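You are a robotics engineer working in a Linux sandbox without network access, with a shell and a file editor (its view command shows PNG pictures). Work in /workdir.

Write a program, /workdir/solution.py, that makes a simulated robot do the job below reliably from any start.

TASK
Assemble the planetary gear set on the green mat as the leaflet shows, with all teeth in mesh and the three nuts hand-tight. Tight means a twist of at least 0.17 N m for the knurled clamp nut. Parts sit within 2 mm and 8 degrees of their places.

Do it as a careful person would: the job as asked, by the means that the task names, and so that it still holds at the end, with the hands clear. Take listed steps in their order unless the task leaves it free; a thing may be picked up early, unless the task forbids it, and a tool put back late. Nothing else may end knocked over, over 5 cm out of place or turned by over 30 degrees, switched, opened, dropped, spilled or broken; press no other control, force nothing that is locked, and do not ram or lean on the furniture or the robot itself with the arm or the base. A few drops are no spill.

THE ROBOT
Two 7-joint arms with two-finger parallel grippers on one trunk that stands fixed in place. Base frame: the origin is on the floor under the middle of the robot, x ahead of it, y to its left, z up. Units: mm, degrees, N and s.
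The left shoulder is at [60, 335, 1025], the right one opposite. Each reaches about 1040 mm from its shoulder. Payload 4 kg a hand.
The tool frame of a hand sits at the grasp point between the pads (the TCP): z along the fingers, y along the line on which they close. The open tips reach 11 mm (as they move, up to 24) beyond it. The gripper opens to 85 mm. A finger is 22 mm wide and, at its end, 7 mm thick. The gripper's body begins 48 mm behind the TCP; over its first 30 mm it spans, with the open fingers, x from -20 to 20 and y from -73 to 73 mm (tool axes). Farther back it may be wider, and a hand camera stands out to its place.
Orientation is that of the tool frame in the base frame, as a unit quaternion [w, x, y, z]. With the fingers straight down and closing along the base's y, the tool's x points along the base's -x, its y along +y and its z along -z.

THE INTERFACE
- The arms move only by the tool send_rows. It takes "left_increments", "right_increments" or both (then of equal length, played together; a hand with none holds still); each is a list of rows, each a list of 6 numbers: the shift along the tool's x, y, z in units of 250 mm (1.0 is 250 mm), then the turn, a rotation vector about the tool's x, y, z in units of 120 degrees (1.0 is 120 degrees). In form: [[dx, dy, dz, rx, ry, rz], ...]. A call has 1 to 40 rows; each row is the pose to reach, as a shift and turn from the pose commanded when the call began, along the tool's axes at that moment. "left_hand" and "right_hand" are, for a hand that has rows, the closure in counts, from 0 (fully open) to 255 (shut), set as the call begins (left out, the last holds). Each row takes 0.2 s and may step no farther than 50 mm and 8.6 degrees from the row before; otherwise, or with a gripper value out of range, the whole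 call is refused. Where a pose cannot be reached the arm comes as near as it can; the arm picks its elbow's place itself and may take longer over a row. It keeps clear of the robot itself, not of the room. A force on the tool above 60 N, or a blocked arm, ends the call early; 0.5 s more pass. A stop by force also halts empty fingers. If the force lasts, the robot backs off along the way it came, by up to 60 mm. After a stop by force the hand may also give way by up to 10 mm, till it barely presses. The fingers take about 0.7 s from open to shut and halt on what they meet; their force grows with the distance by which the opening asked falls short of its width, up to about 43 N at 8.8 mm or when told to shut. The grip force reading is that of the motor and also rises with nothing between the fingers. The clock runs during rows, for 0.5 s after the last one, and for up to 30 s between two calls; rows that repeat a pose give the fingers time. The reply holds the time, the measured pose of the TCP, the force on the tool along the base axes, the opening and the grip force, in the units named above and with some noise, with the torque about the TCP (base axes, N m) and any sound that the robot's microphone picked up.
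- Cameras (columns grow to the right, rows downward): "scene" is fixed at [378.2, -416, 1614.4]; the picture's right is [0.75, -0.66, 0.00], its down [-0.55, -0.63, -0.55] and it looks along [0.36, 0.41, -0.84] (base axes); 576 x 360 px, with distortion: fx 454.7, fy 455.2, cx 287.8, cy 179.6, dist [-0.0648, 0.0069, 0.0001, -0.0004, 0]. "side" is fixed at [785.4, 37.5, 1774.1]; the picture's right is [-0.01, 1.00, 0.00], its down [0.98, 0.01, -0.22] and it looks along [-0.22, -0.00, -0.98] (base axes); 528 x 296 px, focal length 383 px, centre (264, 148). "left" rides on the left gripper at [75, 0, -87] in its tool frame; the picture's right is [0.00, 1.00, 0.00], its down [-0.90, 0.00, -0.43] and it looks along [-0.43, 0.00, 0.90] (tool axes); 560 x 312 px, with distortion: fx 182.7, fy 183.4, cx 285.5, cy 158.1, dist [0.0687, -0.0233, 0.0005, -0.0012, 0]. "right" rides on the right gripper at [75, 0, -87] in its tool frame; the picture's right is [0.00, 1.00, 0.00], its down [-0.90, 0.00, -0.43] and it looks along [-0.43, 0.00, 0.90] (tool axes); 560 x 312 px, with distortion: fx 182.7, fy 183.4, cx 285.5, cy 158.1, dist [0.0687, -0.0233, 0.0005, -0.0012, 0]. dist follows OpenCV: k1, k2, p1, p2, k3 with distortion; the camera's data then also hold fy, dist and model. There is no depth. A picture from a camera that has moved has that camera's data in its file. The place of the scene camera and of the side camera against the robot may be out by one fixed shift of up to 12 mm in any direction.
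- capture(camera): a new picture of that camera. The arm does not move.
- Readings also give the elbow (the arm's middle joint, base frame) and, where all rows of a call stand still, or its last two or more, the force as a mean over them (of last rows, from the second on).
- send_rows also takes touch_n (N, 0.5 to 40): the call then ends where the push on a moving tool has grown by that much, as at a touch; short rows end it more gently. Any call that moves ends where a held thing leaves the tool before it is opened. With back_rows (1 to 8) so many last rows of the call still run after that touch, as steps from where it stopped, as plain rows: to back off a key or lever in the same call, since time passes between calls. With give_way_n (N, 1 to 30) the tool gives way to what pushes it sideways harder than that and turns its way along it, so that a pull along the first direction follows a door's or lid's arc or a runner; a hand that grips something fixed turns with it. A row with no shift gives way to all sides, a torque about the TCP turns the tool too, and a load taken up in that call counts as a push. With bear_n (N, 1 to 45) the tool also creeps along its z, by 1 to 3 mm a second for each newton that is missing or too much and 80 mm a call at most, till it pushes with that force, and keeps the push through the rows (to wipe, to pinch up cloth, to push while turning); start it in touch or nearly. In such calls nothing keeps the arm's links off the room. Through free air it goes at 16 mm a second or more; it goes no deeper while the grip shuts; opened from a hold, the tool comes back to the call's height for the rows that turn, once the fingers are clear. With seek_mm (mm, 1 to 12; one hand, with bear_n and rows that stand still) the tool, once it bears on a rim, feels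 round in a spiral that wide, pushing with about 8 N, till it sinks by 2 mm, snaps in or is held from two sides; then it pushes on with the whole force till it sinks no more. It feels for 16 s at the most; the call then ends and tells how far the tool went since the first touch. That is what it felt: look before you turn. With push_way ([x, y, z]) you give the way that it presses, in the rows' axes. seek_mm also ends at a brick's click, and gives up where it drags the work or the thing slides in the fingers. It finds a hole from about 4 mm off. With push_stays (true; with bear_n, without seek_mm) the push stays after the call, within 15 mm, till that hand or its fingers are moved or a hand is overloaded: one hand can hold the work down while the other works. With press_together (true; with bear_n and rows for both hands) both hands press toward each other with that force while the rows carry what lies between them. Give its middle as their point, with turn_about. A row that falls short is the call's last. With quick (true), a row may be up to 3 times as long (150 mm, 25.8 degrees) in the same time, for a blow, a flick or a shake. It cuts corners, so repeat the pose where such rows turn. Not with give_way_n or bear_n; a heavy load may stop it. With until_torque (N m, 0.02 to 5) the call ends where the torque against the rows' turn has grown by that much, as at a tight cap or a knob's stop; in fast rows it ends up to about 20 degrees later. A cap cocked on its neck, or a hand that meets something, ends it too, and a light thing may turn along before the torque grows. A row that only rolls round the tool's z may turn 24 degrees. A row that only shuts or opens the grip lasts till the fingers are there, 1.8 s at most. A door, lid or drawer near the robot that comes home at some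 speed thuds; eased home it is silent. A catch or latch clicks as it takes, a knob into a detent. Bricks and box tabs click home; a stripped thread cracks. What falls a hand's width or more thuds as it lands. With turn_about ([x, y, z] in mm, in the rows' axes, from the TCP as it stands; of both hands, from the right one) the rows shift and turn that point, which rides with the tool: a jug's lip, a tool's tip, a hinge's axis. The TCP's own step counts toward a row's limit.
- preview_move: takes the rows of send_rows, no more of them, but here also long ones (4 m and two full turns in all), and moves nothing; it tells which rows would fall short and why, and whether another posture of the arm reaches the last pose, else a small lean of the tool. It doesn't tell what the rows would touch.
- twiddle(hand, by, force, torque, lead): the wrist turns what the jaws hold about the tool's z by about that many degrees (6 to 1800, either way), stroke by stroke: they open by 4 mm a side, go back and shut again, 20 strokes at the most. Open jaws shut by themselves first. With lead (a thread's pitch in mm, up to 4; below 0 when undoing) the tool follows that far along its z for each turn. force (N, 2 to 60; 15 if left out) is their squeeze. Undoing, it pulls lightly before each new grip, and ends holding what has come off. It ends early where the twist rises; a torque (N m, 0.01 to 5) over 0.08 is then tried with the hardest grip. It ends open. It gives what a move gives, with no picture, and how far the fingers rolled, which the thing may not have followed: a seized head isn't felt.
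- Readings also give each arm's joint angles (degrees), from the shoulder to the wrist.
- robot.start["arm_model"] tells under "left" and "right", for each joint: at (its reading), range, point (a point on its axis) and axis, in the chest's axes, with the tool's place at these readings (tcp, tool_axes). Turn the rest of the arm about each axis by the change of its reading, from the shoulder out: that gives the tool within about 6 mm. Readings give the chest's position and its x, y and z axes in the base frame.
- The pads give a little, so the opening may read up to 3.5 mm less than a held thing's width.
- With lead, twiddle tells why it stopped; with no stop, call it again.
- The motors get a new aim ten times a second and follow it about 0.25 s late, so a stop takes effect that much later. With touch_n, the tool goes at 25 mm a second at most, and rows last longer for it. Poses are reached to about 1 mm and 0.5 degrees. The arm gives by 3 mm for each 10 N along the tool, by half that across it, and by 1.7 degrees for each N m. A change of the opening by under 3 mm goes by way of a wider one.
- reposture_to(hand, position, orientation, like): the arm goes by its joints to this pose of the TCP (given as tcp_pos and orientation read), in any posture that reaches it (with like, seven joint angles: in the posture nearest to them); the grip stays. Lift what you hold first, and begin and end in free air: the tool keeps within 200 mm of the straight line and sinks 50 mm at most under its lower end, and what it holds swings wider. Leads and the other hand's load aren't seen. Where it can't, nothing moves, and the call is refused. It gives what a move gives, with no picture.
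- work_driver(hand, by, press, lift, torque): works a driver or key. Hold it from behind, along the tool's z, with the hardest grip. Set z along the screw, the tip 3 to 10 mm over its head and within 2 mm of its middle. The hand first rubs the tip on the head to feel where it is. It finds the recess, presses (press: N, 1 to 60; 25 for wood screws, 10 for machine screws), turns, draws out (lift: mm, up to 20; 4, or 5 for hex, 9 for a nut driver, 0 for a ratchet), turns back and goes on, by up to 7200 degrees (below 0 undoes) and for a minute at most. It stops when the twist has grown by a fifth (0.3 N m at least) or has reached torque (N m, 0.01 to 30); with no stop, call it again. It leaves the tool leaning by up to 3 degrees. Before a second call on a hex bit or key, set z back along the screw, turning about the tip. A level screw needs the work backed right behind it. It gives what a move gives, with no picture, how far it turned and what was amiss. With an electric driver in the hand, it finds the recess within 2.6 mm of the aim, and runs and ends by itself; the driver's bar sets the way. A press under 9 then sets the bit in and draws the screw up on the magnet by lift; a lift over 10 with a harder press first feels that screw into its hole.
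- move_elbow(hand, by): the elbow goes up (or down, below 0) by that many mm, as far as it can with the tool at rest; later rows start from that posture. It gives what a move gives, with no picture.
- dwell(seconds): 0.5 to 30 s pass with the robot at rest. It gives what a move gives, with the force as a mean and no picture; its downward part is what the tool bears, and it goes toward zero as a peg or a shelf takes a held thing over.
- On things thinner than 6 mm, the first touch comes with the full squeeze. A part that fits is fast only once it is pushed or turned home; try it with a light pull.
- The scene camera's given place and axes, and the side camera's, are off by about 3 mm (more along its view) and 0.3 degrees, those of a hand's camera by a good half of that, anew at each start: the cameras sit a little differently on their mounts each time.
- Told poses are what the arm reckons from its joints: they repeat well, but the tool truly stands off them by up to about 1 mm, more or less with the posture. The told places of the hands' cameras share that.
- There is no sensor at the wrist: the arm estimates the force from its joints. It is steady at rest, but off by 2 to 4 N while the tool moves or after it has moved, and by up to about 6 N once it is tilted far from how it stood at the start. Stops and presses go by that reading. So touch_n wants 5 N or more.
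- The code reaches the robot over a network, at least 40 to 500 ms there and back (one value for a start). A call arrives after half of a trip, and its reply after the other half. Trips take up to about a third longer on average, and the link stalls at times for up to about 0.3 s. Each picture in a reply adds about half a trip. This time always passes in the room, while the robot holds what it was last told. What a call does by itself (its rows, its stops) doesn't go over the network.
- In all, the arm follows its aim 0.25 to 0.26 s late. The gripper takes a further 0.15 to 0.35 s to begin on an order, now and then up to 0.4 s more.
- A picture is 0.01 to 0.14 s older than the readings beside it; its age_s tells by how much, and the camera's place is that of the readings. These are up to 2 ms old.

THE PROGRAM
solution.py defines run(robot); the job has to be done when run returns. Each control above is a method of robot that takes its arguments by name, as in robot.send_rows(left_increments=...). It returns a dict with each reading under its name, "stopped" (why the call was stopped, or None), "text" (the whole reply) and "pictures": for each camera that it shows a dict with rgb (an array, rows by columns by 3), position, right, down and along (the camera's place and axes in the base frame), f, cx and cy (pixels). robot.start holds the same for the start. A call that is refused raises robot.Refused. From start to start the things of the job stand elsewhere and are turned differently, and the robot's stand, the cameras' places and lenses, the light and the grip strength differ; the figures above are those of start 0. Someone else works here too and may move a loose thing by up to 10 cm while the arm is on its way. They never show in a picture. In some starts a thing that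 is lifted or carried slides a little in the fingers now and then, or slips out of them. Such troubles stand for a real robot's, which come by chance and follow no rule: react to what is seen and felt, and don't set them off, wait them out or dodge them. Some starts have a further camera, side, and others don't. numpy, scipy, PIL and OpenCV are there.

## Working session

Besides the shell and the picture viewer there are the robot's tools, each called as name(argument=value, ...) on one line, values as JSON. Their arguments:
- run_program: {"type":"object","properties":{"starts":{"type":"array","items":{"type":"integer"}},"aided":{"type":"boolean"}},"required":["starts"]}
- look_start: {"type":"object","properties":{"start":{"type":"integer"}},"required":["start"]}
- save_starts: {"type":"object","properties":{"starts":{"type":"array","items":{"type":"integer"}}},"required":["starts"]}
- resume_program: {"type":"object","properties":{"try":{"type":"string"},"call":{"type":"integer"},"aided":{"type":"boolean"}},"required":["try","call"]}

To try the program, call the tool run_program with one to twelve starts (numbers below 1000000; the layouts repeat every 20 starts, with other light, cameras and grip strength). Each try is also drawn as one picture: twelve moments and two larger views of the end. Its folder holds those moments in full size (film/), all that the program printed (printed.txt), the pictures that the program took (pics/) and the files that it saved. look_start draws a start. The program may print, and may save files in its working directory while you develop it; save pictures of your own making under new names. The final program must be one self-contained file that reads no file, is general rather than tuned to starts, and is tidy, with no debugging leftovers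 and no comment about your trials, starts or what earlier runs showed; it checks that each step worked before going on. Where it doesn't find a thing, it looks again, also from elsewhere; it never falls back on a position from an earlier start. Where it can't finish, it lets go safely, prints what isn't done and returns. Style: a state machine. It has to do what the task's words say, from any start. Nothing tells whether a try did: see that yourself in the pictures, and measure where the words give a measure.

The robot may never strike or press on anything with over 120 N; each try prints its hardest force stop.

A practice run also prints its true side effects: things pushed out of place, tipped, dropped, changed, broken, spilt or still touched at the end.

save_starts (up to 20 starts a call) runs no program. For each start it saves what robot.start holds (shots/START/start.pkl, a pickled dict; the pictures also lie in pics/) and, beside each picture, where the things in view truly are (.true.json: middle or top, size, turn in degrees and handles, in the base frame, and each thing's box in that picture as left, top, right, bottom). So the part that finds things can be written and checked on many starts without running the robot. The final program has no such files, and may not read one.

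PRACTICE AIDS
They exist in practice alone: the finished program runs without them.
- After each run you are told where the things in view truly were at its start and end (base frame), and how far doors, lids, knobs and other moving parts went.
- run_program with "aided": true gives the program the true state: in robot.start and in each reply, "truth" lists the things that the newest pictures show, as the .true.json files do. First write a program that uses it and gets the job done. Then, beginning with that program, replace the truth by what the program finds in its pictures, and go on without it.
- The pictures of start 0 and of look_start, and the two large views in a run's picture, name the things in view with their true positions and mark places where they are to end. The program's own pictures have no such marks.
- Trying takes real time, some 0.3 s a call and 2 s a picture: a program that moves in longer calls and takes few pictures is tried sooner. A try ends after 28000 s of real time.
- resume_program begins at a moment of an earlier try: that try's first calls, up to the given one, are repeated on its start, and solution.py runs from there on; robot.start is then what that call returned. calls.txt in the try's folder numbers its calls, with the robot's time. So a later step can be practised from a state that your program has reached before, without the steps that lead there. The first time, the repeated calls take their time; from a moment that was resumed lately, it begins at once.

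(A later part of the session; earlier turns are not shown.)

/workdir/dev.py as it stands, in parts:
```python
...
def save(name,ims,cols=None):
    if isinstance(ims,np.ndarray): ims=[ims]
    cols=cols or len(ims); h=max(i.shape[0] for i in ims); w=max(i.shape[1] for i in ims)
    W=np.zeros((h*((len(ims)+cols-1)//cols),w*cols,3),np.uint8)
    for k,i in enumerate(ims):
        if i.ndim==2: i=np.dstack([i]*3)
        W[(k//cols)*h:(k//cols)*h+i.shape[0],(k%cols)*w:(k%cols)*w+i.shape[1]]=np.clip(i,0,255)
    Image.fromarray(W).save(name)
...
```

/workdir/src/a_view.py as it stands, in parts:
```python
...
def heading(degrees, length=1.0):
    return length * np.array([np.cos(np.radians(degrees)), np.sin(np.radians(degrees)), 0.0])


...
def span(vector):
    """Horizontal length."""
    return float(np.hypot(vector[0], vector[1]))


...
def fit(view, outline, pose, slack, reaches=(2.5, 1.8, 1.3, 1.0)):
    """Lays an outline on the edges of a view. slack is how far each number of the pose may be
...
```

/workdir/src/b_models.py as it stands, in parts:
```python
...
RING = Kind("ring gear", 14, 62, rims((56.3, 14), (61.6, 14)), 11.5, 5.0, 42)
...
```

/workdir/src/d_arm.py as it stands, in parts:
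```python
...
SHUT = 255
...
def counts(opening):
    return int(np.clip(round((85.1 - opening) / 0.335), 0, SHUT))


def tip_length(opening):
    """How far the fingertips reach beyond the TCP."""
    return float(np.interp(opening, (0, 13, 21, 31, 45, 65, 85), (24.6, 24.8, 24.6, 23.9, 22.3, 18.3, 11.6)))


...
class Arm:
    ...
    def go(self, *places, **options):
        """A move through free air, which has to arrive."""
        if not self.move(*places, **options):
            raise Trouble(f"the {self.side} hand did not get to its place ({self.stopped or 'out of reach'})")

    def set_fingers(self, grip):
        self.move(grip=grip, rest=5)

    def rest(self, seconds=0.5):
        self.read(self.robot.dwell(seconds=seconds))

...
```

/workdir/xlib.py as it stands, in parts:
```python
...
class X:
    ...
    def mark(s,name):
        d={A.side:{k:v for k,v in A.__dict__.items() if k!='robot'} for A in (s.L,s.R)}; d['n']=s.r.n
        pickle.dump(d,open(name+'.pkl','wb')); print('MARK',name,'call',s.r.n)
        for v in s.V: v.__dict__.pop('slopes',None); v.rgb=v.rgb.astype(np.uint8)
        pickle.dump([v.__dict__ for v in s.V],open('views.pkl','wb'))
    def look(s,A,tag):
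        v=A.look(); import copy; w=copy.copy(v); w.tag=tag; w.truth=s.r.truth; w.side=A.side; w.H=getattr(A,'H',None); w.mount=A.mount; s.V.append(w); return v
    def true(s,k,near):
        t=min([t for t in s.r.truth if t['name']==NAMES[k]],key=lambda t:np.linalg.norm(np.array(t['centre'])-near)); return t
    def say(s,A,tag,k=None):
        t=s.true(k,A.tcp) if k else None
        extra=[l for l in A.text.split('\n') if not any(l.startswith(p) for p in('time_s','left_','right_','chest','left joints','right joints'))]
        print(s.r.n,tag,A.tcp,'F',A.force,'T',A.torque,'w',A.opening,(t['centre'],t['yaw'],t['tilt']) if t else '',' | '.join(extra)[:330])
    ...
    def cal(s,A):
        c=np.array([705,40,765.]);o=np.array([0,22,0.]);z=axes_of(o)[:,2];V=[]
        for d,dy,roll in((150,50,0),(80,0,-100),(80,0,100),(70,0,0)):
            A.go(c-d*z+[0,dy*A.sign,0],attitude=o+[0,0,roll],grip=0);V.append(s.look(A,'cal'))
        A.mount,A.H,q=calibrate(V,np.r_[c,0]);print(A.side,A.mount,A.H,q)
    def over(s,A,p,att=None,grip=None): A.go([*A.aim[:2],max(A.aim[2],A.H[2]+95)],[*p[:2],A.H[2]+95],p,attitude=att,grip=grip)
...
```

```bash
cd /workdir && ls && ls runs src && cat src/a_view.py
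```

```text
__pycache__
build.sh
cal.pkl
cal2.pkl
cal3.pkl
dev.py
fit0.py
geo.py
kin.py
mont.py
mot.py
pics
runs
shots
solution.py
src
start0
t1.py
t2.py
t3.py
t4.py
t5.py
v
x1.py
xlib.py
runs:
002_start3
003_start0
004_start0
005_start0
005_start8
006_start0
007_start0
008_start13
008_start2
008_start31
008_start8
008_start9
009_start2

src:
a_view.py
b_models.py
c_find.py
d_arm.py
import cv2
import numpy as np
from scipy.ndimage import maximum_filter
from scipy.optimize import least_squares
from scipy.spatial.transform import Rotation

UP = np.array([0.0, 0.0, 1.0])


def rot(axis, degrees):
    return Rotation.from_euler(axis, degrees, degrees=True).as_matrix()


def heading(degrees, length=1.0):
    return length * np.array([np.cos(np.radians(degrees)), np.sin(np.radians(degrees)), 0.0])


def bearing_of(vector):
    return float(np.degrees(np.arctan2(vector[1], vector[0])))


def wrap(angle, period=360.0):
    return (angle + period / 2) % period - period / 2


def span(vector):
    """Horizontal length."""
    return float(np.hypot(vector[0], vector[1]))


# ---------------------------------------------------------------- pictures

CAMERA_AT = np.array([75.0, 0.0, -87.0])
CAMERA_AXES = np.array([[0, 1, 0], [-1, 0, 0], [0, 0, 1]]) @ rot("y", 25.5)


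class View:
    """A picture of a hand camera. mount corrects its place and axes on the tool, and shift takes
    its given place into the frame of the arm's own readings."""

    def __init__(self, picture, mount, shift, opening):
        self.rgb = np.asarray(picture["rgb"], np.float32)
        self.focal = np.array([picture["f"], picture.get("fy", picture["f"])])
        self.centre = np.array([picture["cx"], picture["cy"]]) - 0.5
        self.dist = picture.get("dist", np.zeros(5))
        self.opening = opening
        u, _, vt = np.linalg.svd([picture["right"], picture["down"], picture["along"]])
        self.tool = (u @ vt).T @ CAMERA_AXES
        self.tcp = np.asarray(picture["position"]) - self.tool @ CAMERA_AT + shift
        self.remount(mount)
        smooth = cv2.GaussianBlur(self.rgb, (0, 0), 0.6)
        self.slopes = [cv2.Scharr(smooth, -1, *way, scale=1 / 32) for way in ((1, 0), (0, 1))]

    def remount(self, mount):
        self.eye = self.tcp + self.tool @ (CAMERA_AT + mount[:3])
        turn = Rotation.from_rotvec(mount[3:], degrees=True).as_matrix()
        self.axes = CAMERA_AXES @ (self.tool @ turn).T

    def project(self, points):
        local = (points - self.eye) @ self.axes.T
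        depth = np.maximum(local[..., 2], 1.0)
        x, y = np.clip(local[..., 0] / depth, -1.9, 1.9), np.clip(local[..., 1] / depth, -1.2, 1.2)
        k1, k2, p1, p2, k3 = self.dist
        r2 = np.minimum(x * x + y * y, 3.2)
        gain = 1 + r2 * (k1 + r2 * (k2 + r2 * k3))
        bent = np.stack([x * gain + 2 * p1 * x * y + p2 * (r2 + 2 * x * x),
                         y * gain + 2 * p2 * x * y + p1 * (r2 + 2 * y * y)], -1)
        return bent * self.focal + self.centre

    def inside(self, pixels):
        height, width = self.rgb.shape[:2]
        return (pixels > 2).all(-1) & (pixels < [width - 3, height - 3]).all(-1)

    @staticmethod
    def sample(image, pixels):
        pixels = np.asarray(pixels, np.float32)
        return cv2.remap(image, pixels[..., 0], pixels[..., 1], cv2.INTER_CUBIC,
                         borderMode=cv2.BORDER_REPLICATE)

    def colours(self, points):
        return self.sample(self.rgb, self.project(points).reshape(-1, points.shape[-2], 2))

    def edges(self, points, ahead, reach):
        """The strongest edge within reach pixels across each point of an outline."""
        pixels = self.project(points)
        along = self.project(ahead) - pixels
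        normal = along[:, ::-1] * [1, -1] / (np.linalg.norm(along, axis=1, keepdims=True) + 1e-9)
        steps = np.arange(-reach, reach + 0.01, 0.1)
        track = pixels[:, None] + normal[:, None] * steps[:, None]
        gx, gy = (self.sample(slope, track) for slope in self.slopes)
        nx, ny = normal[:, 0, None, None], normal[:, 1, None, None]
        across = np.linalg.norm(gx * nx + gy * ny, axis=2)
        aslant = np.linalg.norm(gx * ny - gy * nx, axis=2)
        peak = (across[:, 1:-1] >= across[:, :-2]) & (across[:, 1:-1] > across[:, 2:])
        merit = np.where(peak & (across > 1.5 * aslant)[:, 1:-1], across[:, 1:-1], 0)
        best = (merit * np.exp(-(steps[1:-1] / reach) ** 2)).argmax(1)
        found = (merit[np.arange(len(best)), best] > 3.0) & self.inside(pixels)
        return pixels + normal * steps[1:-1][best, None], normal, found


def circle(radius, z, at=(0.0, 0.0), pitch=1.2):
    """An outline: pairs of a point and of a point just ahead of it."""
    count = int(np.clip(2 * np.pi * radius / pitch, 16, 120))
    angle = np.linspace(0, 2 * np.pi, count, endpoint=False)[:, None] + [0, 0.01]
    return np.stack([at[0] + radius * np.cos(angle), at[1] + radius * np.sin(angle),
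                     np.full_like(angle, z)], -1)


def segment(start, end, count):
    share = np.linspace(0, 1, count)[:, None, None] + np.array([0, 0.01])[:, None]
    return np.array(start) + share * (np.array(end) - start)


def posed(outline, pose):
    """An outline at a pose: x, y, z, yaw and, if given, the lean of its axis along x and y."""
    turn = rot("z", pose[3])
    if len(pose) > 4:
        turn = Rotation.from_rotvec([-pose[5], pose[4], 0], degrees=True).as_matrix() @ turn
    return outline @ turn.T + pose[:3]


def misses(view, points, seen):
    pixels, normal, found = seen
    return ((view.project(points) - pixels) * normal).sum(1)[found]


def soften(errors, scale=0.35):
    """Errors in pixels, bent so that least squares disregards strays."""
    return np.sign(errors) * np.sqrt(np.log1p((errors / scale) ** 2))


def fit(view, outline, pose, slack, reaches=(2.5, 1.8, 1.3, 1.0)):
    """Lays an outline on the edges of a view. slack is how far each number of the pose may be
    out. Returns the pose and the share of the outline that has an edge under it."""
    prior, slack = np.array(pose, float), np.array(slack, float)
    free, pose = slack > 0, prior.copy()
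    for reach in reaches:
        model = posed(outline, pose)
        seen = view.edges(model[:, 0], model[:, 1], reach)

        def errors(values):
            pose[free] = values
            off = misses(view, posed(outline[:, 0], pose), seen)
            return np.r_[soften(off, 0.35 * reach), 2 * (values - prior[free]) / slack[free]]

        pose[free] = least_squares(errors, pose[free], x_scale=1.0, max_nfev=12).x
    off = misses(view, posed(outline[:, 0], pose), seen)
    return pose, float((np.abs(off) < 0.5).sum() / len(outline))
```

```bash
cd /workdir && cat src/b_models.py src/c_find.py
```

```text
# ---------------------------------------------------------------- the shapes of things

PIN_ANGLES, PIN_RADIUS = (0.0, 120.0, 240.0), 33.75
POST_ANGLES, POST_RADIUS = (60.0, 180.0, 300.0), 40.0
FLOOR_HEIGHT = 35.0          # of the housing's floor over the mat
HOLES = np.concatenate([circle(6.5, 0, heading(a, PIN_RADIUS)) for a in PIN_ANGLES])
BASE = np.concatenate(
    [circle(66.07, 4.6)]
    + [circle(5.1, -19, (i * 60.07, j * 68.17)) for i in (-1, 1) for j in (-1, 1)]
    + [segment((i * 71.8, -62, -24.1), (i * 71.8, 62, -24.1), 24) for i in (-1, 1)]
    + [segment((-55, j * 79.7, -24.1), (55, j * 79.7, -24.1), 24) for j in (-1, 1)])
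HOUSING = np.concatenate([HOLES, BASE])
OPEN_PADS = np.concatenate(
    [segment((7, j * 42.76, 9.7), (-7, j * 42.76, 9.7), 8) for j in (-1, 1)]
    + [segment((-11, j * 42.76, 1), (-11, j * 42.76, -19), 10) for j in (-1, 1)])


def rims(*pairs):
    return np.concatenate([circle(radius, z) for radius, z in pairs])


class Kind:
    """A kind of part; heights count from its foot. It is gripped where it is `width` thick,
    with the fingertips `tips` over its foot."""

    def __init__(self, name, height, radius, outline, width, tips, teeth=None):
        self.name, self.height, self.radius, self.outline = name, height, radius, outline
        self.width, self.tips, self.teeth = width, tips, teeth


RING = Kind("ring gear", 14, 62, rims((56.3, 14), (61.6, 14)), 11.5, 5.0, 42)
PIN = Kind("planet pin", 42, 6, rims((5.2, 42)), 12, 29.5)
BUSH = Kind("bush", 24, 9, rims((6.4, 24), (8.8, 24)), 18, 17.0)
PLANET = Kind("planet gear", 24, 21, rims((9.3, 24), (13.2, 24)), 26.5, 17.5, 15)
SUN = Kind("sun shaft", 54, 17, rims((7.5, 54)), 15, 36.0, 12)
PLATE = Kind("top plate", 18, 51, np.concatenate(
    [rims((17.0, 18), (19.7, 18))]
    + [circle(6.8, 5, heading(a, PIN_RADIUS)) for a in PIN_ANGLES]
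    + [circle(4.9, 5, heading(a, POST_RADIUS)) for a in POST_ANGLES]), 39.5, 10.0)
NUT = Kind("clamp nut", 26, 12.5, rims((4.3, 26), (12.4, 26)), 25, 17.0)
BEARING = Kind("bearing", 13, 16, rims((7.8, 13), (14.1, 13), (16.0, 13)), 32, 7.0)


# ---------------------------------------------------------------- finding things

def calibrate(views, housing):
    """The camera's mount and the housing's pose, from views with the fingers wide open."""
    values = np.r_[np.zeros(6), housing]
    for scale in (3.0, 0.35, 0.35):
        seen = []
        for view in views:
            view.remount(values[:6])
            nudges = [(0, 0)] if scale < 1 else [(i, j) for i in (-3, 0, 3) for j in (-3, 0, 3)]
            tries = [fit(view, HOUSING, values[6:] + [i, j, 0, 0], (6, 6, 6, 2), (3, 2, 1.3, 1))
                     for i, j in nudges]
            model = posed(HOUSING, max(tries, key=lambda t: t[1])[0])
            pads = OPEN_PADS @ view.tool.T + view.tcp
            seen.append((view.edges(model[:, 0], model[:, 1], 1.0), pads[:, 0],
                         view.edges(pads[:, 0], pads[:, 1], 5.0 if scale > 1 else 2.0)))

        def errors(trial):
            rows = [trial[:3] / 2, trial[3:6] / 0.2]
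            points = posed(HOUSING[:, 0], trial[6:])
            for view, (on_housing, pads, on_pads) in zip(views, seen):
                view.remount(trial[:6])
                rows += [soften(misses(view, points, on_housing), scale),
                         soften(misses(view, pads, on_pads), scale)]
            return np.concatenate(rows)

        values = least_squares(errors, values, max_nfev=30).x
    errors(values)
    quality = min(fit(view, HOUSING, values[6:], (1, 1, 1, 0), (1,))[1] for view in views)
    return values[:6], values[6:], quality


def polar(view, pose, radii, z, count=360):
    """Colours on circles round the axis of a part, by radius and by degree."""
    angle = np.linspace(0, 2 * np.pi, count, endpoint=False)
    points = np.stack([np.outer(radii, np.cos(angle)), np.outer(radii, np.sin(angle)),
                       np.full((len(radii), count), float(z))], -1)
    return view.colours(posed(points, np.r_[pose[:3], 0, pose[4:]]))


def tooth_phase(view, kind, pose):
    """The direction of one tooth of a gear, and how clearly its teeth show (0 to 1)."""
    if kind is RING:
        signal = np.log(polar(view, pose, np.arange(53.6, 55.3, 0.4), 14, 720).sum(2) + 20)
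    else:
        band = np.arange(kind.radius - 4.0, kind.radius - 1.0, 0.4)
        colour = polar(view, pose, band, 9.0, 720)
        signal = colour[..., 0] - colour[..., 1]
        signal = signal / (signal.std() + 1) - 0.5 * colour.mean(2) / (colour.mean(2).std() + 1)
    signal = signal.mean(0)
    pitch = 720 // kind.teeth
    local = np.convolve(np.tile(signal, 3), np.ones(pitch) / pitch, "same")[720:1440]
    signal = signal - local
    signal = np.tanh(signal / (1.5 * signal.std() + 1e-9))
    wave = np.mean(signal * np.exp(1j * kind.teeth * np.linspace(0, 2 * np.pi, 720, endpoint=False)))
    return np.degrees(np.angle(wave)) / kind.teeth, float(np.sqrt(2) * abs(wave) / (signal.std() + 1e-9))
```

```bash
cd /workdir && cat src/d_arm.py xlib.py x1.py build.sh dev.py
```

```text
# ---------------------------------------------------------------- the arms

DOWN = np.diag([-1.0, 1.0, -1.0])
SHUT = 255


class Trouble(Exception):
    """A step did not work."""


def counts(opening):
    return int(np.clip(round((85.1 - opening) / 0.335), 0, SHUT))


def tip_length(opening):
    """How far the fingertips reach beyond the TCP."""
    return float(np.interp(opening, (0, 13, 21, 31, 45, 65, 85), (24.6, 24.8, 24.6, 23.9, 22.3, 18.3, 11.6)))


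def axes_of(attitude):
    """The tool's axes at an attitude: the heading of its camera side, the tilt of the fingers
    toward that side, and a roll about the fingers."""
    turn, tilt, roll = attitude
    return rot("z", turn + 180) @ rot("y", tilt) @ DOWN @ rot("z", roll)


class Arm:
    """One arm. aim and attitude are what it was last told; the rest is what it last read."""

    def __init__(self, robot, side):
        self.robot, self.side = robot, side
        self.sign = 1 if side == "left" else -1
        self.shoulder = np.array([60.0, 335.0 * self.sign, 1025.0])
        self.mount, self.shifts = np.zeros(6), []
        self.read(robot.start)
        self.aim, self.aim_axes = self.tcp.copy(), self.axes.copy()
        self.attitude = np.array([wrap(bearing_of(self.axes[:, 0]) + 180 * self.sign) - 180 * self.sign, 0, 0])

    def read(self, reply):
        w, x, y, z = reply[self.side + "_orientation"]
        self.axes = Rotation.from_quat([x, y, z, w]).as_matrix()
        self.tcp = np.array(reply[self.side + "_tcp_pos"], float)
        self.force = np.array(reply[self.side + "_ft_force"], float)
        self.torque = np.array(reply[self.side + "_ft_torque"], float)
        self.opening = float(reply[self.side + "_grip_width"])
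        self.stopped, self.text = reply["stopped"], reply["text"]

    def adopt(self):
        """Takes the pose that was reached as the pose that is commanded."""
        self.aim, self.aim_axes = self.tcp.copy(), self.axes.copy()
        turn = bearing_of(self.axes[:, 1]) + 90
        tilt = np.degrees(np.arcsin(np.clip(self.axes[2, 0], -1, 1)))
        self.attitude = np.array([self.attitude[0] + wrap(turn - self.attitude[0]), tilt, 0])

    def send(self, poses, grip=None, **options):
        """Plays poses (place, attitude). Returns whether the last one was reached."""
        rows = [[*(self.aim_axes.T @ (place - self.aim) / 250),
                 *(Rotation.from_matrix(self.aim_axes.T @ axes_of(attitude)).as_rotvec(degrees=True) / 120)]
                for place, attitude in poses]
        options[self.side + "_increments"] = [[float(n) for n in row] for row in rows]
        if grip is not None:
            options[self.side + "_hand"] = grip
        self.read(self.robot.send_rows(**options))
        start, (goal, attitude) = self.aim, poses[-1]
        self.aim, self.aim_axes, self.attitude = goal.copy(), axes_of(attitude), attitude.copy()
        if "out of reach" in self.text:
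            self.adopt()
            return False
        if "bear_n" in options or "give_way_n" in options:
            self.adopt()
        elif self.stopped and "touch_n" in options and span(goal - start) < 0.01:
            self.aim[2] = self.tcp[2]
        elif self.stopped:
            self.adopt()
        return not self.stopped

    def move(self, *places, attitude=None, grip=None, step=35.0, rest=1, **options):
        """Goes through the places, turning to the attitude on the longest leg."""
        places = [self.aim] + [np.array(place, float) for place in places or [self.aim]]
        goal = self.attitude if attitude is None else np.array(attitude, float)
        legs = [np.linalg.norm(b - a) for a, b in zip(places, places[1:])]
        turning = int(np.argmax([span(b - a) for a, b in zip(places, places[1:])]))
        poses = []
        for leg, (a, b) in enumerate(zip(places, places[1:])):
            first = self.attitude if leg <= turning else goal
            last = goal if leg >= turning else self.attitude
            count = int(np.ceil(max(legs[leg] / step, np.abs(last - first).sum() / 8)))
            poses += [(a + (b - a) * i / count, first + (last - first) * i / count) for i in range(1, count + 1)]
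        poses += [(places[-1], goal)] * max(rest, 0 if poses else 1)
        size = 20 if np.abs(goal - self.attitude).sum() > 160 else 40
        return all(self.send(poses[i:i + size], grip, **options) for i in range(0, len(poses), size))

    def go(self, *places, **options):
        """A move through free air, which has to arrive."""
        if not self.move(*places, **options):
            raise Trouble(f"the {self.side} hand did not get to its place ({self.stopped or 'out of reach'})")

    def set_fingers(self, grip):
        self.move(grip=grip, rest=5)

    def rest(self, seconds=0.5):
        self.read(self.robot.dwell(seconds=seconds))

    def look(self):
        picture = self.robot.capture(camera=self.side)["pictures"][self.side]
        view = View(picture, self.mount, 0, self.opening)
        self.shifts.append(self.tcp - view.tcp)
        view.tcp = view.tcp + np.median(self.shifts, 0)
        view.remount(self.mount)
        return view

import pickle,time
np.set_printoptions(precision=2,suppress=True,linewidth=170)
class Spy:
    def __init__(s,r): s.r=r; s.start=r.start; s.n=0; s.truth=r.start.get('truth'); s.Refused=r.Refused
    def __getattr__(s,k):
        def f(**a):
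            x=getattr(s.r,k)(**a); s.n+=1; s.truth=x.get('truth') or s.truth; s.last=x; return x
        return f
NAMES={RING:'toothed ring gear',PIN:'planet pin',BUSH:'bronze planet bush',PLANET:'planet gear',SUN:'sun gear shaft',PLATE:'carrier top plate',NUT:'knurled clamp nut',BEARING:'sun shaft bearing'}
class X:
    def __init__(s,robot,state=None):
        s.r=Spy(robot); s.L=Arm(s.r,'left'); s.R=Arm(s.r,'right'); s.V=[]
        if state:
            d=pickle.load(open(state,'rb'))
            for A in (s.L,s.R): A.__dict__.update(d[A.side])
            s.r.n=d['n']
    def mark(s,name):
        d={A.side:{k:v for k,v in A.__dict__.items() if k!='robot'} for A in (s.L,s.R)}; d['n']=s.r.n
        pickle.dump(d,open(name+'.pkl','wb')); print('MARK',name,'call',s.r.n)
        for v in s.V: v.__dict__.pop('slopes',None); v.rgb=v.rgb.astype(np.uint8)
        pickle.dump([v.__dict__ for v in s.V],open('views.pkl','wb'))
    def look(s,A,tag):
        v=A.look(); import copy; w=copy.copy(v); w.tag=tag; w.truth=s.r.truth; w.side=A.side; w.H=getattr(A,'H',None); w.mount=A.mount; s.V.append(w); return v
    def true(s,k,near):
        t=min([t for t in s.r.truth if t['name']==NAMES[k]],key=lambda t:np.linalg.norm(np.array(t['centre'])-near)); return t
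    def say(s,A,tag,k=None):
        t=s.true(k,A.tcp) if k else None
        extra=[l for l in A.text.split('\n') if not any(l.startswith(p) for p in('time_s','left_','right_','chest','left joints','right joints'))]
        print(s.r.n,tag,A.tcp,'F',A.force,'T',A.torque,'w',A.opening,(t['centre'],t['yaw'],t['tilt']) if t else '',' | '.join(extra)[:330])
    def park(s,A): A.go([*A.aim[:2],max(A.aim[2],880)],[480,400*A.sign,960],attitude=(0,0,0),grip=0)
    def cal(s,A):
        c=np.array([705,40,765.]);o=np.array([0,22,0.]);z=axes_of(o)[:,2];V=[]
        for d,dy,roll in((150,50,0),(80,0,-100),(80,0,100),(70,0,0)):
            A.go(c-d*z+[0,dy*A.sign,0],attitude=o+[0,0,roll],grip=0);V.append(s.look(A,'cal'))
        A.mount,A.H,q=calibrate(V,np.r_[c,0]);print(A.side,A.mount,A.H,q)
    def over(s,A,p,att=None,grip=None): A.go([*A.aim[:2],max(A.aim[2],A.H[2]+95)],[*p[:2],A.H[2]+95],p,attitude=att,grip=grip)
    def pick(s,A,k,att,lead=-3,which=None):
        ts=[t for t in s.r.truth if t['name']==NAMES[k] and span(np.array(t['centre'])-A.H[:3])>70]
        c=np.array(ts[0]['centre'],float);c[2]=A.H[2]-35+(4 if k is PIN else 0)
        if k is PLATE: c[1]-=2.5
        s.over(A,c+[0,0,k.height+32],att,counts(k.width+24))
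        v=s.look(A,'pre '+k.name)
        p,q=max([fit(v,k.outline,np.r_[c,y],[4,4,0,8 if k is PLATE else 0]) for y in (range(0,120,6) if k is PLATE else [0])],key=lambda t:t[1])
        if k.teeth: p[3]=tooth_phase(v,k,p)[0]
        print('seen',k.name,p,q)
        R=axes_of(att);g=p[:3]+[0,0,k.tips]-R@[lead,0,tip_length(k.width)]
        A.go(g+[0,0,4]);A.go(A.aim+g-A.tcp,step=5);A.set_fingers(SHUT);s.say(A,'grip',k)
        off=p[:3]-A.tcp; off=off-A.axes[:,1]*(off@A.axes[:,1]); A.foot=A.axes.T@off; A.spin=p[3]-att[0]
        A.go(A.aim+[0,0,40],step=10);s.say(A,'lift',k)
        v=s.look(A,'held '+k.name);e=np.r_[v.tcp+v.tool@A.foot,p[3]];p,q=fit(v,k.outline,e,[3,3,0,0]);print('   in hand',p[:3]-e[:3],q,wrap(tooth_phase(v,k,p)[0]-e[3],360/k.teeth) if k.teeth else '')
    def align(s,A,t,n=3):
        for i in range(n):
            e=t-(A.tcp+A.axes@A.foot)
            if span(e)<.25 and abs(e[2])<1:break
            A.go(A.aim+e,step=8)
        print('   aligned',i,t-(A.tcp+A.axes@A.foot))
    def foot(s,A): return A.tcp+A.axes@A.foot-A.H[:3]
    def put(s,A,k,xy,entry,seat,att,off=(0,0,0)):
        t=np.r_[xy[:2],A.H[2]+entry+2]+off
        s.over(A,t-axes_of(att)@A.foot+[0,0,6],att);s.align(A,t);s.look(A,'hover '+k.name)
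        A.move(A.aim-[0,0,entry+2-seat+3],step=1.5,touch_n=8);s.say(A,'down %s'%s.foot(A),k)
        if s.foot(A)[2]>seat+2.5:
            A.move(rest=3,bear_n=12,seek_mm=3,push_way=list(A.aim_axes.T@-UP));s.say(A,'seek %s'%s.foot(A),k)
    def drop(s,A,k):
        A.set_fingers(counts(k.width+7));s.say(A,'open',k);A.go(A.aim+[0,0,35],step=10);s.look(A,'after '+k.name);s.say(A,'up',k)
def run(robot):
    x=X(robot);L,R=x.L,x.R
    x.park(L);x.park(R);x.cal(R);x.park(R);x.cal(L);x.mark('cal')
    A=L;k=RING
    for i in range(2):
        c=np.array(x.true(k,A.tcp)['centre'],float);c[2]=A.H[2]-35
        x.over(A,c+[-30,0,85],(0,22,0),0);v=x.look(A,'pre ring')
    c=np.array(x.true(k,A.tcp)['centre'],float);c[2]=A.H[2]-35
    p,q=fit(v,k.outline,np.r_[c,0],[4,4,0,0]);print(p,q)
    att=(30,0,0);g=p[:3]+heading(120,55.8)+[0,0,k.tips+tip_length(10)]
    x.over(A,g+[0,0,15],att,counts(26));A.go(A.aim+g-A.tcp,step=5);A.set_fingers(SHUT);x.say(A,'grip',k)
    A.foot=A.axes.T@(p[:3]-A.tcp)
    A.go(A.aim+[0,0,50],step=5);x.say(A,'lift',k);x.look(A,'held ring');A.rest(5);x.say(A,'5s',k)
    x.mark('ring')
    x.over(A,A.H[:3]+[0,0,62]-A.axes@A.foot);x.say(A,'over',k);x.look(A,'over ring');x.r.capture(camera='scene')
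    x.mark('over')
#!/bin/bash
# usage: build.sh extra.py...  -> solution.py
cat src/[a-d]_*.py "$@" > solution.py && python3 -m py_compile solution.py
import glob,pickle,json
from PIL import Image
for f in sorted(glob.glob('/workdir/src/[a-c]_*.py')): exec(compile(open(f).read(),f,'exec'))
np.set_printoptions(precision=2,suppress=True,linewidth=170)
def save(name,ims,cols=None):
    if isinstance(ims,np.ndarray): ims=[ims]
    cols=cols or len(ims); h=max(i.shape[0] for i in ims); w=max(i.shape[1] for i in ims)
    W=np.zeros((h*((len(ims)+cols-1)//cols),w*cols,3),np.uint8)
    for k,i in enumerate(ims):
        if i.ndim==2: i=np.dstack([i]*3)
        W[(k//cols)*h:(k//cols)*h+i.shape[0],(k%cols)*w:(k%cols)*w+i.shape[1]]=np.clip(i,0,255)
    Image.fromarray(W).save(name)
def crop(v,c,half,size=300,pts=(),gain=1.0,text=None):
    u=v.project(np.array(c,float)) if len(c)==3 else np.array(c,float); sc=size/2/half; o=u-half
    im=cv2.warpAffine(v.rgb,np.array([[1/sc,0,o[0]],[0,1/sc,o[1]]]),(size,size),flags=cv2.INTER_CUBIC|cv2.WARP_INVERSE_MAP)
    im=np.clip(im*gain,0,255).astype(np.uint8)
    for X,col in zip(pts,[(255,0,0),(0,255,255),(255,255,0),(255,0,255)]*5):
        X=np.asarray(X); X=X[:,0] if X.ndim==3 else X
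        for a,b in (v.project(X)-o)*sc: cv2.circle(im,(int(round(a)),int(round(b))),1,col,-1)
    if text: cv2.putText(im,text,(3,14),0,.45,(255,255,255),1)
    return im
def flat(v,c,half,res=.15):
    g=np.arange(-half,half,res);Y,X=np.meshgrid(g+c[1],g+c[0]);return v.colours(np.stack([X,Y,np.full_like(X,c[2])],-1))
def loadpic(path):
    p=json.load(open(path.replace('.png','.json'))); p['rgb']=np.array(Image.open(path).convert('RGB')); return p
DATA=['runs/007_start0/data.pkl']+sorted(glob.glob('runs/008*/data.pkl'))
def dataset(f,side,mount=np.zeros(6)):
    T,D=pickle.load(open(f,'rb')); P=[p for p in D if p['side']==side]
    b=np.mean([p['tcp']-View(p,np.zeros(6),0,0).tcp for p in P],0)
    V=[View(p,mount,b,p['w']) for p in P]
    for v,p in zip(V,P):
        v.tag=p['tag'];v.t=p['t'];v.truth=p.get('truth') or [dict(t,centre=[578,216,737]) if 'ring g' in t['name'] and p['tag']!='survey' and p['tag']!='cal' else t for t in T]
    return V
```

View /workdir/start0/pics/000_scene.png

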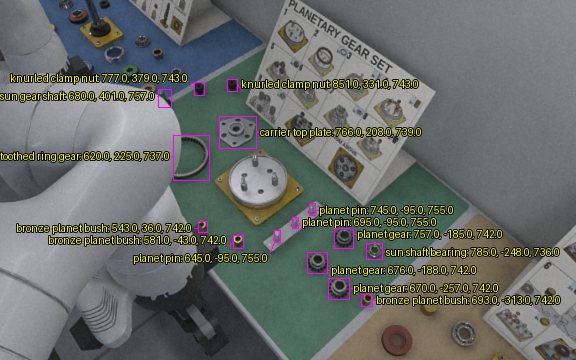

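```bash
cd /workdir && ls runs/009_start2 runs/009_start2/pics; cat runs/009_start2/calls.txt | cut -c1-150 | tail -20; cat runs/009_start2/printed.txt | cut -c1-300; ls v | head -80; nproc; free -g
```

```text
runs/009_start2:
cal.pkl
calls.txt
film
film.png
over.pkl
pics
printed.txt
ring.pkl
solution.py
views.pkl

runs/009_start2/pics:
000_left.json
000_left.png
000_right.json
000_right.png
000_scene.json
000_scene.png
000_side.json
000_side.png
008_right.json
008_right.png
011_right.json
011_right.png
015_right.json
015_right.png
018_right.json
018_right.png
022_left.json
022_left.png
025_left.json
025_left.png
029_left.json
029_left.png
032_left.json
032_left.png
035_left.json
035_left.png
037_left.json
037_left.png
044_left.json
044_left.png
048_left.json
048_left.png
049_scene.json
049_scene.png
17 46.8 s send_rows
18 47.1 s capture
19 52.1 s send_rows
20 54.1 s send_rows
21 54.4 s capture
22 58.2 s send_rows
23 58.5 s capture
24 64.4 s send_rows
25 64.7 s capture
26 66.7 s send_rows
27 67.1 s capture
28 70.7 s send_rows
29 72.3 s send_rows
30 74.7 s send_rows
31 77.8 s send_rows
32 78.1 s capture
33 84.1 s dwell
34 87.0 s send_rows
35 87.4 s capture
36 87.8 s capture
right [ 1.13 -1.01 -1.85 -0.04  0.08  0.11] [705.    39.65 764.89  -0.04] 0.6895734597156398
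left [-0.14 -0.04 -0.55 -0.01  0.    0.06] [704.4   39.45 764.46  -0.12] 0.6658767772511849
MARK cal call 23
[619.47 224.92 729.46   0.  ] 0.65
30 grip [591.2 272.7 759.7] F [ 0.3  0.9 -0.1] T [-0.09  0.08 -0.06] w 0.0 ([647.0, 211.0, 737.0], -128.0, 0) 
31 lift [591.2 273.  809.6] F [ 0.4  0.3 -1.3] T [-0.02  0.19 -0.05] w 0.0 ([647.0, 211.0, 737.0], -128.0, 0) 
33 5s [591.2 273.  809.6] F [-0.1 -0.9 -1.4] T [ 0.15  0.11 -0.02] w 0.0 ([647.0, 211.0, 737.0], -128.0, 0) 
MARK ring call 33
34 over [676.4  86.8 856.5] F [ 0.2  0.8 -0.1] T [-0.14  0.15  0.02] w 0.0 ([647.0, 211.0, 737.0], -128.0, 0) 
MARK over call 36
a.png
b.png
c.png
2
               total        used        free      shared  buff/cache   available
Mem:               3           0           3           0           0           3
Swap:              0           0           0
```

```bash
cd /workdir && cat > x1.py <<'EOF'
def run(robot):
    x=X(robot,'/workdir/runs/009_start2/cal.pkl');L,R=x.L,x.R
    A=L;k=RING;att=(30,0,0)
    x.look(A,'t')
    c=np.array(x.true(k,A.tcp)['centre'],float);c[2]=A.H[2]-35
    for i in range(3):
        g=c+heading(120,55.8)+[0,0,k.tips+tip_length(10)]
        x.over(A,g+[0,0,15],att,counts(26));v=x.look(A,'pre ring')
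        c2=np.array(x.true(k,A.tcp)['centre'],float);c2[2]=c[2]
        if span(c2-c)<3:break
        c=c2
    p,q=fit(v,k.outline,np.r_[c,0],[4,4,0,0]);print(p,q,c)
    g=p[:3]+heading(120,55.8)+[0,0,k.tips+tip_length(10)]
    A.go(A.aim+g-A.tcp,step=5);A.set_fingers(SHUT);x.say(A,'grip',k)
    A.foot=A.axes.T@(p[:3]-A.tcp)
    A.go(A.aim+[0,0,50],step=5);x.say(A,'lift',k);x.look(A,'held ring');A.rest(5);x.say(A,'5s',k)
    x.mark('ring')
    x.over(A,A.H[:3]+[0,0,62]-A.axes@A.foot);x.say(A,'over',k);x.look(A,'over ring');x.r.capture(camera='scene')
    x.mark('over')
EOF
./build.sh xlib.py x1.py
```

```text
(no output)
```

resume_program(try="009_start2", call=23, aided=true)

```text
start 2: the program ran to its end; ended at 83 s after 13 calls; force stops 0; side effects: pg ring is still touched; picture: runs/010_start2/film.png
truly, at the start (base frame, mm): toothed ring gear middle [620.0, 225.0, 737.0], turned -128.0 degrees; planet pin middle [645.0, -95.0, 755.0], turned 137.0 degrees; bronze planet bush middle [568.0, -163.0, 742.0], turned -124.0 degrees; planet gear middle [663.0, -185.0, 742.0], turned 66.0 degrees; planet pin middle [695.0, -95.0, 755.0], turned -13.0 degrees; bronze planet bush middle [586.0, -247.0, 742.0], turned 106.0 degrees; planet gear middle [665.0, -270.0, 742.0], turned -7.0 degrees; planet pin middle [745.0, -95.0, 755.0], turned 85.0 degrees; bronze planet bush middle [535.0, 42.0, 742.0], turned -139.0 degrees; planet gear middle [747.0, -176.0, 742.0], turned 125.0 degrees; sun gear shaft middle [640.0, 401.0, 757.0], turned 35.0 degrees; carrier top plate middle [770.0, 211.0, 739.0], turned -163.0 degrees; sun shaft bearing middle [789.0, -278.0, 736.0], turned 179.0 degrees; knurled clamp nut middle [597.0,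 346.0, 743.0], turned 10.0 degrees; knurled clamp nut middle [704.0, 345.0, 743.0], turned -23.0 degrees; knurled clamp nut middle [904.0, 341.0, 743.0], turned 1.0 degrees
truly, at the end (base frame, mm): toothed ring gear middle [704.0, 40.0, 832.0], turned -129.0 degrees; planet pin middle [645.0, -95.0, 755.0], turned 137.0 degrees; bronze planet bush middle [568.0, -163.0, 742.0], turned -124.0 degrees; planet gear middle [663.0, -185.0, 742.0], turned 66.0 degrees; planet pin middle [695.0, -95.0, 755.0], turned -13.0 degrees; bronze planet bush middle [586.0, -247.0, 742.0], turned 106.0 degrees; planet gear middle [665.0, -270.0, 742.0], turned -7.0 degrees; planet pin middle [745.0, -95.0, 755.0], turned 85.0 degrees; bronze planet bush middle [535.0, 42.0, 742.0], turned -139.0 degrees; planet gear middle [747.0, -176.0, 742.0], turned 125.0 degrees; sun gear shaft middle [640.0, 401.0, 757.0], turned 35.0 degrees; carrier top plate middle [770.0, 211.0, 739.0], turned -163.0 degrees; sun shaft bearing middle [789.0, -278.0, 736.0], turned 179.0 degrees; knurled clamp nut middle [597.0, 346.0, 743.0], turned 10.0 degrees; knurled clamp nut middle [704.0, 345.0, 743.0], turned -23.0 degrees; knurled clamp nut middle [904.0, 341.0, 743.0], turned 1.0 degrees
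[646.72 210.34 729.46   0.  ] 0.5625 [647.   211.   729.46]
30 grip [619.  258.9 759.2] F [0.4 1.3 0.4] T [-0.16  0.2   0.02] w 11.2 ([647.0, 211.0, 737.0], -128.0, 0) 
31 lift [619.1 259.7 809.5] F [-0.1  0.2 -3.8] T [ 0.28  0.2  -0.17] w 11.2 ([646.0, 211.0, 786.0], -129.0, 1) 
33 5s [618.9 259.6 809.2] F [ 0.5 -0.1 -3.8] T [ 0.29  0.25 -0.11] w 11.2 ([646.0, 211.0, 786.0], -129.0, 1) 
MARK ring call 33
34 over [676.3  88.1 855.9] F [ 0.1  0.8 -3.5] T [ 0.14  0.31 -0.04] w 11.2 ([704.0, 40.0, 832.0], -129.0, 1) 
MARK over call 36
```

```bash
cd /workdir && ls runs/010_start2/pics; python3 - <<'EOF'
from dev import *
ims=[cv2.resize(np.array(Image.open(f).convert('RGB')),(840,468),interpolation=cv2.INTER_CUBIC) for f in sorted(glob.glob('runs/010_start2/pics/*left.png'))[-3:]+sorted(glob.glob('runs/010_start2/pics/*scene.png'))[-1:]]
save('v/a.png',ims,2)
EOF
```

```text
033_left.json
033_left.png
034_left.json
034_left.png
036_left.json
036_left.png
039_left.json
039_left.png
044_left.json
044_left.png
048_left.json
048_left.png
049_scene.json
049_scene.png
```

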